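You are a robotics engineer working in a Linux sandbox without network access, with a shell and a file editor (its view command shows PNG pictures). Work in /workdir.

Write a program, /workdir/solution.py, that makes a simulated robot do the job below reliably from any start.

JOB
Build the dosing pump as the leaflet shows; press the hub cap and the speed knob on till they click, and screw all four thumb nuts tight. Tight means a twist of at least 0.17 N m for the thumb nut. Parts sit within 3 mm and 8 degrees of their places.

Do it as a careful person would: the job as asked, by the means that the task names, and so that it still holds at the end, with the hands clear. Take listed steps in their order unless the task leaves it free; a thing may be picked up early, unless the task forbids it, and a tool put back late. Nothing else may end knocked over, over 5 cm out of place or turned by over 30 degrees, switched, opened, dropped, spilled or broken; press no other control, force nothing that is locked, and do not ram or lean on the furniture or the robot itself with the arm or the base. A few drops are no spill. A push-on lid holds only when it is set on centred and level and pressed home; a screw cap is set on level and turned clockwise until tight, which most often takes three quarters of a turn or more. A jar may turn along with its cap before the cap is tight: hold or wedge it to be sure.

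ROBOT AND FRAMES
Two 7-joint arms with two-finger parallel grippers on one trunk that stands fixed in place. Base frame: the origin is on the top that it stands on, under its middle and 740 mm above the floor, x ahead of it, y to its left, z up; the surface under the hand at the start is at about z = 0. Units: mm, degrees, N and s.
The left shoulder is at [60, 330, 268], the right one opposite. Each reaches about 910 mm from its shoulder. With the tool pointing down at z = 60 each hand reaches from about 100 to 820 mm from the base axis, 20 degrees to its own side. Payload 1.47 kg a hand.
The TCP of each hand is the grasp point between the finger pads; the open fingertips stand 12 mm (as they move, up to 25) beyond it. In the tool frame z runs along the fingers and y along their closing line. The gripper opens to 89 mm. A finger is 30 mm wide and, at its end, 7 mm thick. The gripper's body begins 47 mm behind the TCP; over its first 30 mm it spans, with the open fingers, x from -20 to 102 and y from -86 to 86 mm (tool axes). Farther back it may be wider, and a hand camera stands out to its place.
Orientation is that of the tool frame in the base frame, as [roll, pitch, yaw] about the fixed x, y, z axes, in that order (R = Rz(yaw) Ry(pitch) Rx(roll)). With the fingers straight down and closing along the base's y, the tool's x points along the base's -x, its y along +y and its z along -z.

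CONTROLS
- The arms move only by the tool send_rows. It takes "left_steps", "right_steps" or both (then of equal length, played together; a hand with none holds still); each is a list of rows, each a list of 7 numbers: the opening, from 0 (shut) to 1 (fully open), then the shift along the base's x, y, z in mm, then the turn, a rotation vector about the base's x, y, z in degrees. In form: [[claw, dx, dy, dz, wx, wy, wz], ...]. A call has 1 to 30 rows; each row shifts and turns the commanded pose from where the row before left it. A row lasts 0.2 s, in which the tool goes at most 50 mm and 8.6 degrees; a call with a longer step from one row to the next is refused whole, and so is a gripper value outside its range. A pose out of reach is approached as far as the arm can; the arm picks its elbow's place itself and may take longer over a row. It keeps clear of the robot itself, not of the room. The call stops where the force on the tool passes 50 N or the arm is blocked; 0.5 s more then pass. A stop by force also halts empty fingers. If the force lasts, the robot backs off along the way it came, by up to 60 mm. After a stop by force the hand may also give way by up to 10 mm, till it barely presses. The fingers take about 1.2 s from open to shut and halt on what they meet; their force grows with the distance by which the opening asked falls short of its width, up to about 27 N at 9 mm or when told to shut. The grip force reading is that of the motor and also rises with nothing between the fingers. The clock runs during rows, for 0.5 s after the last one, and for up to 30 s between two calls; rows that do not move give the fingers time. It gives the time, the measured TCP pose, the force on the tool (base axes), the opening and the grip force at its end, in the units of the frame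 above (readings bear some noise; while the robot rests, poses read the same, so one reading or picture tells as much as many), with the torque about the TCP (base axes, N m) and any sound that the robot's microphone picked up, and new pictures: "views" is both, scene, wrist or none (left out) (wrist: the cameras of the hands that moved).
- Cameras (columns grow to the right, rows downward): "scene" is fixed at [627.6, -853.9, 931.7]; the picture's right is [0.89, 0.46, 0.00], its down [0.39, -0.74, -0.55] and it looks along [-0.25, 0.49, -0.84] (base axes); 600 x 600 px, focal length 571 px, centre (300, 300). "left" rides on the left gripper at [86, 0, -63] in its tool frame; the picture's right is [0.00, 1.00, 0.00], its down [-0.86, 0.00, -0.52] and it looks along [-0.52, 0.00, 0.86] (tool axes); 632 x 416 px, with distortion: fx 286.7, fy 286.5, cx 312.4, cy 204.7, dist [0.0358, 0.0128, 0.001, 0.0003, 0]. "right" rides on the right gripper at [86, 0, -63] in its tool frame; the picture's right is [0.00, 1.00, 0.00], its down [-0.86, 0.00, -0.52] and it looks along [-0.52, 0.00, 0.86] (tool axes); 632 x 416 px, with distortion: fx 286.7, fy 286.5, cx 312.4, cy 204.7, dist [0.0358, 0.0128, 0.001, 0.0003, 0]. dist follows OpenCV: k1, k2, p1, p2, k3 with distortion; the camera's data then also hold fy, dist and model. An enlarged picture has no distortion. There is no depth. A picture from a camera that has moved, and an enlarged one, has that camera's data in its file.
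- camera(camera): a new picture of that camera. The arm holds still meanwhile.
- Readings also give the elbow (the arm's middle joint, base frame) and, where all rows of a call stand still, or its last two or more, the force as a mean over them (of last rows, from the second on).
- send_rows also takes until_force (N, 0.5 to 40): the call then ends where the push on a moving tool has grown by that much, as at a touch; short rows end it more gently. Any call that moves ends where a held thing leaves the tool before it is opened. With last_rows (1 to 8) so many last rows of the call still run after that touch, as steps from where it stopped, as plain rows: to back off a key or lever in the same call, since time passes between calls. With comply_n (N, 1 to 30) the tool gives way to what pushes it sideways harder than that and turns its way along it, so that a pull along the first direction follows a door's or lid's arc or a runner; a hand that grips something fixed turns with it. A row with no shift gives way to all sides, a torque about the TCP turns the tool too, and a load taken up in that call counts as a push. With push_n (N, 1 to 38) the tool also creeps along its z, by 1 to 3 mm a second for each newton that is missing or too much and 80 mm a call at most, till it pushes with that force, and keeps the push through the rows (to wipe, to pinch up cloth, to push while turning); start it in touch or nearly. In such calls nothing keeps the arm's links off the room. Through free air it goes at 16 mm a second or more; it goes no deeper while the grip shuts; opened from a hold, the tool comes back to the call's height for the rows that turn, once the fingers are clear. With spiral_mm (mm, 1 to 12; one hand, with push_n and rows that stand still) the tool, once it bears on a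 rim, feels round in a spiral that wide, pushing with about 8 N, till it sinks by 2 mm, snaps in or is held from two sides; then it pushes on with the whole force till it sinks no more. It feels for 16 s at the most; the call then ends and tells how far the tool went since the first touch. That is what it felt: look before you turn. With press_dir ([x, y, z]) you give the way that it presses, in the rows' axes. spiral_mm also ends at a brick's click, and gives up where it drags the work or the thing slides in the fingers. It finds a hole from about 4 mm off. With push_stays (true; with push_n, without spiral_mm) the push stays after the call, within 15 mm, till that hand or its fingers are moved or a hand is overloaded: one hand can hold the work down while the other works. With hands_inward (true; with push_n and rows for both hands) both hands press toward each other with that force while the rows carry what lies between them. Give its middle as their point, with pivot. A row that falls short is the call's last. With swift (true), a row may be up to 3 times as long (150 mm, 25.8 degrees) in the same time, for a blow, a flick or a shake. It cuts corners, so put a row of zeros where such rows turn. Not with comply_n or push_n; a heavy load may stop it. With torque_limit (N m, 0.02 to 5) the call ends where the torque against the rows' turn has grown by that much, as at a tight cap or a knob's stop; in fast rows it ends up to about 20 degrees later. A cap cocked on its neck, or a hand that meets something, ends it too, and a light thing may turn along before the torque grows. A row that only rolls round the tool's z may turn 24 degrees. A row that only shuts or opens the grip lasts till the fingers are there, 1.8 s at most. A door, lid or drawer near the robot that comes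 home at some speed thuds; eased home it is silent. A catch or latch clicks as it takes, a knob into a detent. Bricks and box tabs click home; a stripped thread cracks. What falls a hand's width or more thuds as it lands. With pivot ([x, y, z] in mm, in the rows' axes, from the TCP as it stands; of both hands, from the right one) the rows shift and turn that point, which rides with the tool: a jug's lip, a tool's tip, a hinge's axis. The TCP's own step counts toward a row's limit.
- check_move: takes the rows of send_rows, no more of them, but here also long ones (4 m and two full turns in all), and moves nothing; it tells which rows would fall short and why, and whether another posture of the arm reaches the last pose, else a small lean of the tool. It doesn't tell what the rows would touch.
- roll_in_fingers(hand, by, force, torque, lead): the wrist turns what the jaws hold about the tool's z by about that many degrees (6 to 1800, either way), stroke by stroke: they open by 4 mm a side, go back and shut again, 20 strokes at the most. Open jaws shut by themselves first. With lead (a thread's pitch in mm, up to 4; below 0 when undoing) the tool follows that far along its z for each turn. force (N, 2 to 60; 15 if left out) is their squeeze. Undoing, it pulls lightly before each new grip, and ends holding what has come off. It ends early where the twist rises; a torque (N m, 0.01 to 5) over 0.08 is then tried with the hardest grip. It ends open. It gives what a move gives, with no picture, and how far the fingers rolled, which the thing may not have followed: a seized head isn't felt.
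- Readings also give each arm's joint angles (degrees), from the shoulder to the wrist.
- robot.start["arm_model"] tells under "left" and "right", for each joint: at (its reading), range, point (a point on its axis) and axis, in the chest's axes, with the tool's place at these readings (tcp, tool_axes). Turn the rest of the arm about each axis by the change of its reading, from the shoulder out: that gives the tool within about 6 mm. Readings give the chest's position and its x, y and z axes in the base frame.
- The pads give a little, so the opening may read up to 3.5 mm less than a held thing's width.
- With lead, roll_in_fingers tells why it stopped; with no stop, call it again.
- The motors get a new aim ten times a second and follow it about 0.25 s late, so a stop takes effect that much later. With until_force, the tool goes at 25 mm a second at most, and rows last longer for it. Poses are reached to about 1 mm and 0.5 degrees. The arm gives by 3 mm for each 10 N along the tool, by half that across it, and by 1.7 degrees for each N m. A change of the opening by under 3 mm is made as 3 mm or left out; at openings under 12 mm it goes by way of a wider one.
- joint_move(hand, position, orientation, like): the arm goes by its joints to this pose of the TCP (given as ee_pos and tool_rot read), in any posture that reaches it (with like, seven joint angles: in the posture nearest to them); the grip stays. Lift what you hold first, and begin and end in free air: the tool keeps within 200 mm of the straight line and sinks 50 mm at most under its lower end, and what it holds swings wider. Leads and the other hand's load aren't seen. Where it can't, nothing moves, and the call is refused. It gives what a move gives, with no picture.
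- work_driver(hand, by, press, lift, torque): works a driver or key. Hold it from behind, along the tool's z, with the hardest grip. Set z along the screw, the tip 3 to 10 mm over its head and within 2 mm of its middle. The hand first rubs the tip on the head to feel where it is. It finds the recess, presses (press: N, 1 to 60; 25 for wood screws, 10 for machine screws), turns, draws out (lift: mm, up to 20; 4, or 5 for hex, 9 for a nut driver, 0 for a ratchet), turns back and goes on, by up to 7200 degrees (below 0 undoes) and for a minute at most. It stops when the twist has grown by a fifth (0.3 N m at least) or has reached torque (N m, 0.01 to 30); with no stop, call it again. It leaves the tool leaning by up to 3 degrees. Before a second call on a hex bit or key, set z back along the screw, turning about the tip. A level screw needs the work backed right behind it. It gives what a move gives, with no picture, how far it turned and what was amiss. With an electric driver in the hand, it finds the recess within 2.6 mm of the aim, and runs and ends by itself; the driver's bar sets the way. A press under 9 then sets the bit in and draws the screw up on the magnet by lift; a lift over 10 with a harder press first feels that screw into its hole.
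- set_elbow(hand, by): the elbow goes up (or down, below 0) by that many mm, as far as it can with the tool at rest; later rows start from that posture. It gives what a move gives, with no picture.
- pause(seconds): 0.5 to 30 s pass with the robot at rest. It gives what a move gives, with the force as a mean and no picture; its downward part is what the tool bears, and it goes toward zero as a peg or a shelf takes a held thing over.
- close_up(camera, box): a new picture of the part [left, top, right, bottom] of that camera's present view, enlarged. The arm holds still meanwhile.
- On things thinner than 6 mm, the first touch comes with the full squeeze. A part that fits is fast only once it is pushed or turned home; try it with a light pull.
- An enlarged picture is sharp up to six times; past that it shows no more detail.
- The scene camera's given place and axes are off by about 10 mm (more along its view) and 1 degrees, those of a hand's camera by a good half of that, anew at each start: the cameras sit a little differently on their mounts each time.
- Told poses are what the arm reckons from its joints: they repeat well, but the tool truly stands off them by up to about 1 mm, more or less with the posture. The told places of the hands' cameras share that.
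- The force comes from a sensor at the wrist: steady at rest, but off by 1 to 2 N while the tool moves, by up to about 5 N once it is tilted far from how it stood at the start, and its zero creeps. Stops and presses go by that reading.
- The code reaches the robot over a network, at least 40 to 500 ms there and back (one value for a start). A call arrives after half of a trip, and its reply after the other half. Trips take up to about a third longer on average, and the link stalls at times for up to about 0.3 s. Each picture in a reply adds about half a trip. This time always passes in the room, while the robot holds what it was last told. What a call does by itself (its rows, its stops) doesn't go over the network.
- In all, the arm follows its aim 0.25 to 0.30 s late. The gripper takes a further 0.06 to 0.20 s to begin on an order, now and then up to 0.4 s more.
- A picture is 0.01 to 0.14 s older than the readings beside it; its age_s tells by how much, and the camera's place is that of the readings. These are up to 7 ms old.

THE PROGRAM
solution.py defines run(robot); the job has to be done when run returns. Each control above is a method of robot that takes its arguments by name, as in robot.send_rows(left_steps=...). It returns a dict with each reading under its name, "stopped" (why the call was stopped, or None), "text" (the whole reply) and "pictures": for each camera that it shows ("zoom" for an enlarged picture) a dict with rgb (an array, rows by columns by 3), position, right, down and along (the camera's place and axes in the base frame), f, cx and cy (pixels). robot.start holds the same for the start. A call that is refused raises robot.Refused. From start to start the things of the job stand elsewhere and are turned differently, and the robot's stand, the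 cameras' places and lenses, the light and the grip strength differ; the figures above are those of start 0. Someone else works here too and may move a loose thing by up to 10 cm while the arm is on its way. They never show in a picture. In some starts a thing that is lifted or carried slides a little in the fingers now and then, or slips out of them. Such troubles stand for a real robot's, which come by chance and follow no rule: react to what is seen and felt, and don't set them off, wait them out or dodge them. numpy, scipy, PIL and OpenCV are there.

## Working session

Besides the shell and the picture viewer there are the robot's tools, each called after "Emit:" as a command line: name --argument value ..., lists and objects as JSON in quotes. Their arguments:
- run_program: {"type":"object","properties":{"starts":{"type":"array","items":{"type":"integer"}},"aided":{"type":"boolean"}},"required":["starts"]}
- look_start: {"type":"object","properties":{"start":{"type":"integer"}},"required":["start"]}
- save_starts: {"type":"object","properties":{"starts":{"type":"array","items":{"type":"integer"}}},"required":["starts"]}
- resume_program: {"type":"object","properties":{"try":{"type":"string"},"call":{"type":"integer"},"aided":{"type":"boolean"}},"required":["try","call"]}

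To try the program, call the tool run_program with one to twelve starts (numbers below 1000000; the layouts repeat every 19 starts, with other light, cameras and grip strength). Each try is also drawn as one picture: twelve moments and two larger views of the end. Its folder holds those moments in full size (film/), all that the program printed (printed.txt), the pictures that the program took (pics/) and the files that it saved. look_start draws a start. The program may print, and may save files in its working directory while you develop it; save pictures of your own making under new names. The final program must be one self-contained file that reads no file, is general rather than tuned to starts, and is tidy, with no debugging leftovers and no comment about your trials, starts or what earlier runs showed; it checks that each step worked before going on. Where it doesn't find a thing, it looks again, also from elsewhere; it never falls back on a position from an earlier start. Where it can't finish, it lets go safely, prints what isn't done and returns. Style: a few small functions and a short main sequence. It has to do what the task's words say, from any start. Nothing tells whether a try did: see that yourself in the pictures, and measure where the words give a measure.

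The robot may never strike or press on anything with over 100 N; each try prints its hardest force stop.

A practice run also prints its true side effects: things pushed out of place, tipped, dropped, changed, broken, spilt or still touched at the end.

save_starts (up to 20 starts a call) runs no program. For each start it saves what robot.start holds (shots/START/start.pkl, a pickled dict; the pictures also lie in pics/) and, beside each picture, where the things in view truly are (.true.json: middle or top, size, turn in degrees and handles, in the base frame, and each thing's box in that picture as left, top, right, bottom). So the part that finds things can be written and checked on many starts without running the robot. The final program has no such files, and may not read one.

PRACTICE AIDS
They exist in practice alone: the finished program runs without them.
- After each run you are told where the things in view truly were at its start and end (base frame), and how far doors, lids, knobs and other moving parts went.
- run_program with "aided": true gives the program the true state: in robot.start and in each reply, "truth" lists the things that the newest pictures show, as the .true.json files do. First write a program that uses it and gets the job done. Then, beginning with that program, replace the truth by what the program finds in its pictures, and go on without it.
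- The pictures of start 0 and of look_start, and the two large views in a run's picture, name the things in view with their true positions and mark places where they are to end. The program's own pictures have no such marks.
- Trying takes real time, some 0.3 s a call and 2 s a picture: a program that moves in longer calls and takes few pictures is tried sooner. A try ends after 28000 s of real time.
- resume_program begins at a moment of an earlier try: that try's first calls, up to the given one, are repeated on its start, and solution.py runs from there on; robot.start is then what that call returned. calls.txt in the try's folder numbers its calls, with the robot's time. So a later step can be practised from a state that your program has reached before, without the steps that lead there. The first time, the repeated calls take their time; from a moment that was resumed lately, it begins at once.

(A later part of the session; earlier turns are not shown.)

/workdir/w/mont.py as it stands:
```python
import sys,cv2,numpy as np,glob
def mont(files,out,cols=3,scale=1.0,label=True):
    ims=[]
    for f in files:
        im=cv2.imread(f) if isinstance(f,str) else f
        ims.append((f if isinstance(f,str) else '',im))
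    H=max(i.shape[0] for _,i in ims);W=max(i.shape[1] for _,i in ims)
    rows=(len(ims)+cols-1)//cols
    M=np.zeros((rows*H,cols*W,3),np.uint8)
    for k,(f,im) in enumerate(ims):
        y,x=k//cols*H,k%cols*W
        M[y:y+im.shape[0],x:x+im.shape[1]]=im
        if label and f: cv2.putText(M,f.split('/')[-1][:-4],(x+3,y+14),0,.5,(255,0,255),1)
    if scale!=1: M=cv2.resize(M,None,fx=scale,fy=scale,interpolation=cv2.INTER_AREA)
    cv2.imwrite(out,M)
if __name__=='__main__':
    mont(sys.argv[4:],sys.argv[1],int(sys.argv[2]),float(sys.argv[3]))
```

```bash
cd /workdir && grep -n "PIN\|examine roller pin\|Trying" runs/025_start53/log.txt | sed -n '30,50p' | cut -c1-170; grep -n "COVER\|examine cover\|Trying\|taken" runs/025_start54/log.txt | tail -32 | cut -c1-170
```

```text
248:[ 246   355s  445r]   fit#92 PIN (346.8,-270.9,76.4 y0.0 l0.0) d=[2.71 3.23 0.  ] t=[0.   0.   0.02] share=0.35 len=81
249:[ 246   355s  445r]   fit#93 PIN (322.2,-296.1,5.0 y0.0 l0.0) d=[-21.96 -21.96   0.  ] t=[0. 0. 0.] share=0.00 len=0
250:[ 246   355s  445r]   fit#94 PIN (346.8,-270.9,76.3 y0.0 l0.0) d=[2.66 3.23 0.  ] t=[0.   0.   0.01] share=0.35 len=81
251:[ 246   355s  449r]   fit#95 PIN (317.7,-266.4,119.0 y22.3 l87.6) d=[ 1.22  1.67 -3.09] t=[-16.84 -19.96  -2.03] share=0.41 len=106
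252:[ 246   355s  449r] examine roller pin [ 344.14 -274.12   76.38] -> None
259:[ 258   376s  461r]   fit#96 PIN (126.1,-56.2,5.0 y-0.0 l0.0) d=[ 3.7  12.29  0.  ] t=[ 0.    0.   -0.02] share=0.32 len=79
260:[ 258   376s  462r]   fit#97 PIN (126.9,-52.7,13.0 y-0.1 l0.0) d=[ 4.45 15.86  0.  ] t=[ 0.    0.   -0.05] share=0.28 len=79
261:[ 258   376s  464r]   fit#98 PIN (123.8,-71.3,6.2 y-1.5 l24.4) d=[-1.24 -7.69 -0.1 ] t=[-46.12   3.68  -0.05] share=0.51 len=49
262:[ 258   376s  464r] examine roller pin [122.41 -68.52   5.  ] -> ('roller pin', array([124.88, -63.92,  22.64]), '(123.8,-71.3,6.2 y-1.5 l24.4)')
266:[ 263   386s  479r]   fit#99 PIN (123.0,-72.7,6.2 y-1.5 l24.4) d=[-0.77 -1.4   0.  ] t=[-0.    0.   -0.01] share=0.49 len=44
269:Trying again, since the roller pin was not gripped.
297:[ 309   445s  530r]   fit#105 PIN (126.0,-56.2,5.0 y-0.0 l0.0) d=[ 3.54 12.28  0.  ] t=[ 0.    0.   -0.01] share=0.33 len=79
298:[ 309   445s  531r]   fit#106 PIN (126.7,-52.7,13.0 y-0.0 l0.0) d=[ 4.27 15.87  0.  ] t=[ 0.    0.   -0.05] share=0.29 len=79
299:[ 309   445s  532r]   fit#107 PIN (123.7,-71.3,6.2 y-1.5 l24.4) d=[-1.2  -7.69 -0.12] t=[-46.1    3.59  -0.11] share=0.52 len=49
300:[ 309   445s  532r] examine roller pin [122.41 -68.52   5.  ] -> ('roller pin', array([124.75, -63.93,  22.62]), '(123.7,-71.3,6.2 y-1.5 l24.4)')
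362:[ 352   537s  645r]   fit#141 PIN (122.5,-72.6,6.2 y-1.6 l24.4) d=[-1.14 -1.37  0.  ] t=[-0.    0.   -0.11] share=0.49 len=44
365:Trying again, since the roller pin was not gripped.
368:[ 363   552s  654r]   fit#142 PIN (126.2,-56.2,5.0 y-0.0 l0.0) d=[1.49 7.77 0.  ] t=[ 0.  0. -0.] share=0.28 len=79
369:[ 363   552s  655r]   fit#143 PIN (127.0,-52.6,13.0 y-0.0 l0.0) d=[ 2.28 11.35  0.  ] t=[ 0.    0.   -0.04] share=0.33 len=79
370:[ 363   552s  659r]   fit#144 PIN (126.9,-67.9,14.3 y0.2 l24.1) d=[-0.16 -7.99 -0.01] t=[-46.12  -0.21   0.09] share=0.34 len=60
371:[ 363   552s  659r] examine roller pin [124.75 -63.93  13.  ] -> None
1036:[ 739   984s 1025r]   fit#560 COVER (600.4,-444.1,11.5 y36.6 l0.0) d=[-2.49  2.97  0.  ] t=[ 0.    0.   36.59] share=0.44 len=814
1037:[ 739   984s 1025r] examine cover [ 602.85 -447.06   11.49] -> None
1046:[ 761  1004s 1041r] large COVER (601.1,-446.4,19.5 y37.8 l0.0)
1048:[ 764  1012s 1046r]   fit#561 COVER (599.5,-443.7,-0.5 y36.7 l0.0) d=[-1.61  2.66  0.  ] t=[ 0.    0.   36.71] share=0.39 len=817
1049:[ 764  1012s 1046r]   fit#562 COVER (601.2,-444.3,19.5 y36.9 l0.0) d=[ 0.08  2.08 -0.  ] t=[ 0.    0.   36.95] share=0.40 len=815
1050:[ 764  1012s 1047r]   fit#563 COVER (600.6,-444.1,11.5 y36.7 l0.0) d=[-0.49  2.24  0.  ] t=[ 0.    0.   36.75] share=0.43 len=816
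1051:[ 764  1012s 1047r] examine cover [ 601.11 -446.37   19.49] -> None
1052:[ 764  1012s 1049r] large COVER (603.8,-446.6,-0.5 y38.6 l0.0)
1054:[ 767  1017s 1052r]   fit#564 COVER (598.8,-443.5,-0.5 y36.3 l0.0) d=[-4.95  3.15  0.  ] t=[ 0.    0.   36.29] share=0.36 len=812
1055:[ 767  1017s 1052r]   fit#565 COVER (600.6,-443.9,19.5 y36.7 l0.0) d=[-3.17  2.77 -0.  ] t=[ 0.    0.   36.68] share=0.37 len=810
1056:[ 767  1017s 1053r]   fit#566 COVER (600.2,-443.9,11.5 y36.4 l0.0) d=[-3.61  2.74  0.  ] t=[ 0.    0.   36.38] share=0.41 len=810
1057:[ 767  1017s 1053r] examine cover [ 603.78 -446.63   -0.51] -> None
1058:[ 767  1017s 1055r] large COVER (600.0,-444.5,11.5 y38.2 l0.0)
1060:[ 771  1024s 1059r]   fit#567 COVER (599.2,-443.7,-0.5 y36.9 l0.0) d=[-0.85  0.74  0.  ] t=[ 0.    0.   36.86] share=0.38 len=815
1061:[ 771  1024s 1060r]   fit#568 COVER (600.9,-444.3,19.5 y36.8 l0.0) d=[ 0.87  0.19 -0.  ] t=[ 0.    0.   36.77] share=0.41 len=812
1062:[ 771  1024s 1060r]   fit#569 COVER (600.4,-444.2,11.5 y36.7 l0.0) d=[0.31 0.3  0.  ] t=[ 0.    0.   36.67] share=0.44 len=813
1063:[ 771  1024s 1060r] examine cover [ 600.04 -444.46   11.49] -> None
1071:[ 792  1043s 1075r] large COVER (600.4,-446.0,19.5 y38.0 l0.0)
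1073:[ 795  1051s 1080r]   fit#570 COVER (599.3,-443.5,-0.5 y37.0 l0.0) d=[-1.13  2.59 -0.  ] t=[ 0.    0.   37.04] share=0.39 len=817
1074:[ 795  1051s 1080r]   fit#571 COVER (601.0,-444.1,19.5 y36.9 l0.0) d=[ 0.57  1.9  -0.  ] t=[ 0.    0.   36.91] share=0.41 len=815
1075:[ 795  1051s 1081r]   fit#572 COVER (600.4,-443.9,11.5 y36.9 l0.0) d=[-0.06  2.14  0.  ] t=[ 0.    0.   36.88] share=0.44 len=816
1076:[ 795  1051s 1081r] examine cover [ 600.44 -446.05   19.49] -> None
1077:[ 795  1051s 1083r] large COVER (601.8,-447.3,-0.5 y36.7 l0.0)
1079:[ 798  1056s 1086r]   fit#573 COVER (598.7,-443.3,-0.5 y36.6 l0.0) d=[-3.12  4.   -0.  ] t=[ 0.    0.   36.61] share=0.35 len=814
1080:[ 798  1056s 1086r]   fit#574 COVER (600.6,-444.0,19.5 y36.7 l0.0) d=[-1.26  3.28 -0.  ] t=[ 0.    0.   36.74] share=0.37 len=811
1081:[ 798  1056s 1087r]   fit#575 COVER (600.1,-444.0,11.5 y36.5 l0.0) d=[-1.72  3.31  0.  ] t=[ 0.    0.   36.52] share=0.42 len=812
1082:[ 798  1056s 1087r] examine cover [ 601.84 -447.31   -0.51] -> None
1083:[ 798  1056s 1089r] large COVER (599.9,-443.8,11.5 y37.0 l0.0)
1085:[ 801  1061s 1092r]   fit#576 COVER (599.1,-443.8,-0.5 y36.8 l0.0) d=[-0.83 -0.02  0.  ] t=[ 0.    0.   36.81] share=0.37 len=815
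1086:[ 801  1061s 1092r]   fit#577 COVER (600.7,-444.3,19.5 y36.8 l0.0) d=[ 0.81 -0.47 -0.  ] t=[ 0.    0.   36.76] share=0.40 len=811
1087:[ 801  1061s 1093r]   fit#578 COVER (600.2,-444.2,11.5 y36.8 l0.0) d=[ 0.26 -0.38  0.  ] t=[ 0.    0.   36.76] share=0.43 len=812
1088:[ 801  1061s 1093r] examine cover [ 599.9  -443.82   11.49] -> None
```

```bash
cd /workdir && python3 w/mont.py w/m1.png 3 0.7 runs/025_start53/fit098.jpg runs/025_start53/fit099.jpg runs/025_start53/fit089.jpg runs/025_start54/fit563.jpg runs/025_start54/fit566.jpg runs/025_start47/fit0$(grep -o "fit#[0-9]* FITTING.* l12[0-9]" runs/025_start47/log.txt | head -1 | sed 's/fit#//; s/ .*//').jpg
```

```text
[ WARN:0@0.025] global loadsave.cpp:275 findDecoder imread_('runs/025_start47/fit0382.jpg'): can't open/read file: check file path/integrity
Traceback (most recent call last):
  File "/workdir/w/mont.py", line 17, in <module>
    mont(sys.argv[4:],sys.argv[1],int(sys.argv[2]),float(sys.argv[3]))
    ~~~~^^^^^^^^^^^^^^^^^^^^^^^^^^^^^^^^^^^^^^^^^^^^^^^^^^^^^^^^^^^^^^
  File "/workdir/w/mont.py", line 7, in mont
    H=max(i.shape[0] for _,i in ims);W=max(i.shape[1] for _,i in ims)
  File "/workdir/w/mont.py", line 7, in <genexpr>
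    H=max(i.shape[0] for _,i in ims);W=max(i.shape[1] for _,i in ims)
          ^^^^^^^
AttributeError: 'NoneType' object has no attribute 'shape'
```

View /workdir/w/m1.png

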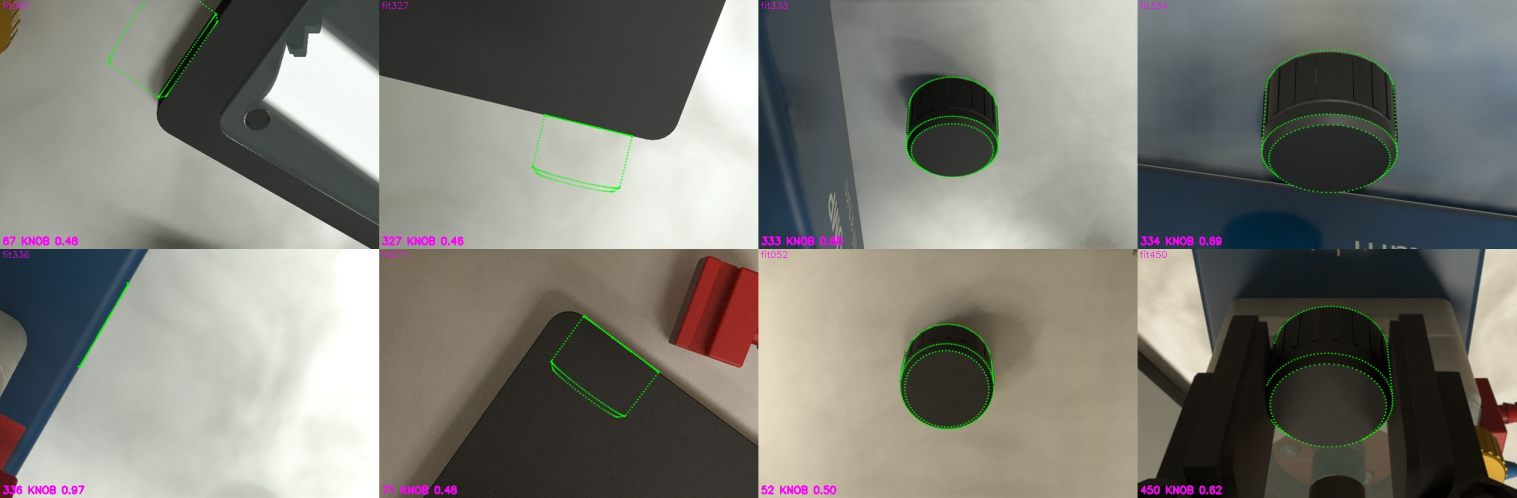

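```bash
cd /workdir && python3 w/mont.py w/m1.png 3 0.7 runs/025_start53/fit098.jpg runs/025_start53/fit099.jpg runs/025_start53/fit089.jpg runs/025_start54/fit563.jpg runs/025_start54/fit566.jpg runs/025_start47/fit382.jpg; grep -n "FITTING\|examine outlet\|righting" runs/025_start47/log.txt | cut -c1-200 | sed -n '1,30p'
```

```text
108:[  96   152s  195r]   fit#48 FITTING (719.9,-566.7,0.5 y25.4 l0.0) d=[ 1.01 -4.17  0.  ] t=[ 0.    0.   25.43] share=0.59 len=301
109:[  96   152s  206r]   fit#49 FITTING (713.0,-572.1,3.4 y31.7 l20.0) d=[-2.48 -2.34  1.07] t=[-32.15  15.47  11.07] share=0.32 len=275
112:[  99   161s  220r]   fit#50 FITTING (766.1,-483.0,9.3 y25.5 l90.0) d=[ 4.34 -6.19 -5.7 ] t=[-20.01  88.38  20.01] share=0.51 len=313
113:[  99   161s  234r]   fit#51 FITTING (766.3,-482.9,12.1 y2.6 l88.5) d=[0.18 0.11 0.28] t=[-21.85  -0.75  -4.81] share=0.58 len=339
114:[  99   161s  234r] examine outlet fitting [ 776.   -473.      0.49] -> ('outlet fitting', array([ 780.52, -479.08,   12.54]), '(766.3,-482.9,12.1 y2.6 l88.5)')
352:[ 351   457s  521r] righting roller (84.6,-195.3,0.5 y0.0 l0.0) ('pick', '(87.4,-192.6,30.9 roll161 tilt-22.0 wr242)', 'w', np.float64(18.0), 'tipping', 0, 'cost', np.float64(2.1))
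456:[ 477   649s  667r]   fit#124 FITTING (720.1,-566.5,0.5 y25.5 l0.0) d=[0.23 0.28 0.  ] t=[0.   0.   0.12] share=0.62 len=239
463:[ 486   661s  677r]   fit#127 FITTING (251.3,-473.8,163.8 y23.1 l0.5) d=[ 0.11 -0.1   0.73] t=[-0.03 -0.1  -0.21] share=0.54 len=184
464:[ 486   661s  677r]   fit#128 FITTING (247.4,-464.8,169.5 y22.7 l16.0) d=[-0.   -0.07 -0.02] t=[-0.16  0.04 -0.6 ] share=0.16 len=188
465:[ 486   661s  677r]   fit#129 FITTING (248.0,-466.3,167.6 y23.9 l7.7) d=[ 0.11  0.23 -0.01] t=[-0.63  0.44  0.61] share=0.21 len=209
466:[ 486   661s  677r]   fit#130 FITTING (248.8,-468.0,166.2 y23.4 l2.6) d=[-0.17  0.83  0.18] t=[-2.67 -0.67  0.13] share=0.23 len=201
467:[ 486   661s  677r]   fit#131 FITTING (250.5,-471.5,164.6 y22.7 l9.5) d=[ 0.71 -0.96 -0.28] t=[-1.56 -0.44 -0.61] share=0.22 len=184
468:[ 486   661s  677r]   fit#132 FITTING (250.2,-471.3,164.2 y24.1 l14.7) d=[-0.17  0.78  0.36] t=[0.95 0.86 0.77] share=0.28 len=191
469:[ 486   661s  677r]   fit#133 FITTING (247.3,-464.4,166.6 y23.6 l16.0) d=[-0.06  0.31  0.09] t=[-0.09 -0.13  0.33] share=0.13 len=190
470:[ 486   661s  677r]   fit#134 FITTING (248.0,-466.1,164.9 y23.6 l8.2) d=[-0.02  0.19  0.24] t=[0.05 0.04 0.28] share=0.15 len=189
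471:[ 486   661s  677r]   fit#135 FITTING (249.0,-468.6,163.1 y23.5 l0.3) d=[ 0.21 -0.43 -0.05] t=[-0.02  0.18  0.17] share=0.23 len=185
472:[ 486   661s  678r]   fit#136 FITTING (250.0,-471.1,161.7 y23.2 l7.2) d=[ 0.41 -1.11 -0.2 ] t=[ 0.58  0.41 -0.07] share=0.23 len=181
473:[ 486   661s  678r]   fit#137 FITTING (251.0,-473.1,160.5 y23.4 l15.3) d=[ 0.39 -0.9  -0.36] t=[0.55 0.21 0.13] share=0.22 len=180
474:[ 486   661s  678r]   fit#138 FITTING (247.7,-465.7,163.2 y23.2 l16.2) d=[ 0.39 -0.98 -0.33] t=[ 0.08  0.16 -0.13] share=0.27 len=194
475:[ 486   661s  678r]   fit#139 FITTING (248.7,-467.9,161.7 y23.5 l8.2) d=[ 0.71 -1.57  0.  ] t=[-0.02  0.15  0.22] share=0.30 len=193
476:[ 486   661s  678r]   fit#140 FITTING (248.9,-468.7,160.0 y22.7 l0.6) d=[ 0.12 -0.68 -0.1 ] t=[ 0.31  0.16 -0.59] share=0.32 len=188
477:[ 486   661s  678r]   fit#141 FITTING (249.9,-470.6,159.0 y23.6 l10.4) d=[-0.01  0.11  0.19] t=[-2.32 -0.94  0.24] share=0.25 len=186
478:[ 486   661s  678r]   fit#142 FITTING (251.1,-472.7,157.8 y24.1 l16.6) d=[ 0.32 -0.24 -0.09] t=[-0.54 -0.42  0.82] share=0.18 len=191
479:[ 486   661s  678r]   fit#143 FITTING (247.8,-465.4,160.7 y23.9 l16.0) d=[ 0.46 -0.62  0.17] t=[-0.04 -0.17  0.62] share=0.22 len=211
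480:[ 486   661s  678r]   fit#144 FITTING (247.9,-466.0,158.8 y23.7 l7.5) d=[-0.16  0.49  0.14] t=[-0.55 -0.13  0.38] share=0.24 len=199
481:[ 486   661s  679r]   fit#145 FITTING (248.9,-468.3,156.9 y23.5 l0.5) d=[ 0.11 -0.17 -0.19] t=[0.1  0.03 0.23] share=0.16 len=196
482:[ 486   661s  679r]   fit#146 FITTING (249.9,-470.5,155.9 y23.4 l7.2) d=[ 0.25 -0.53 -0.01] t=[0.63 0.24 0.15] share=0.20 len=195
483:[ 486   661s  679r]   fit#147 FITTING (250.7,-472.2,154.9 y23.4 l15.3) d=[ 0.11 -0.02 -0.03] t=[0.5  0.28 0.12] share=0.14 len=193
484:[ 486   661s  679r]   fit#148 FITTING (247.6,-465.6,157.2 y22.8 l16.4) d=[ 0.25 -1.   -0.37] t=[ 0.2   0.28 -0.48] share=0.21 len=197
485:[ 486   661s  679r]   fit#149 FITTING (247.9,-466.3,155.4 y22.8 l8.9) d=[-0.11 -0.24 -0.34] t=[ 0.68  0.33 -0.52] share=0.19 len=198
```

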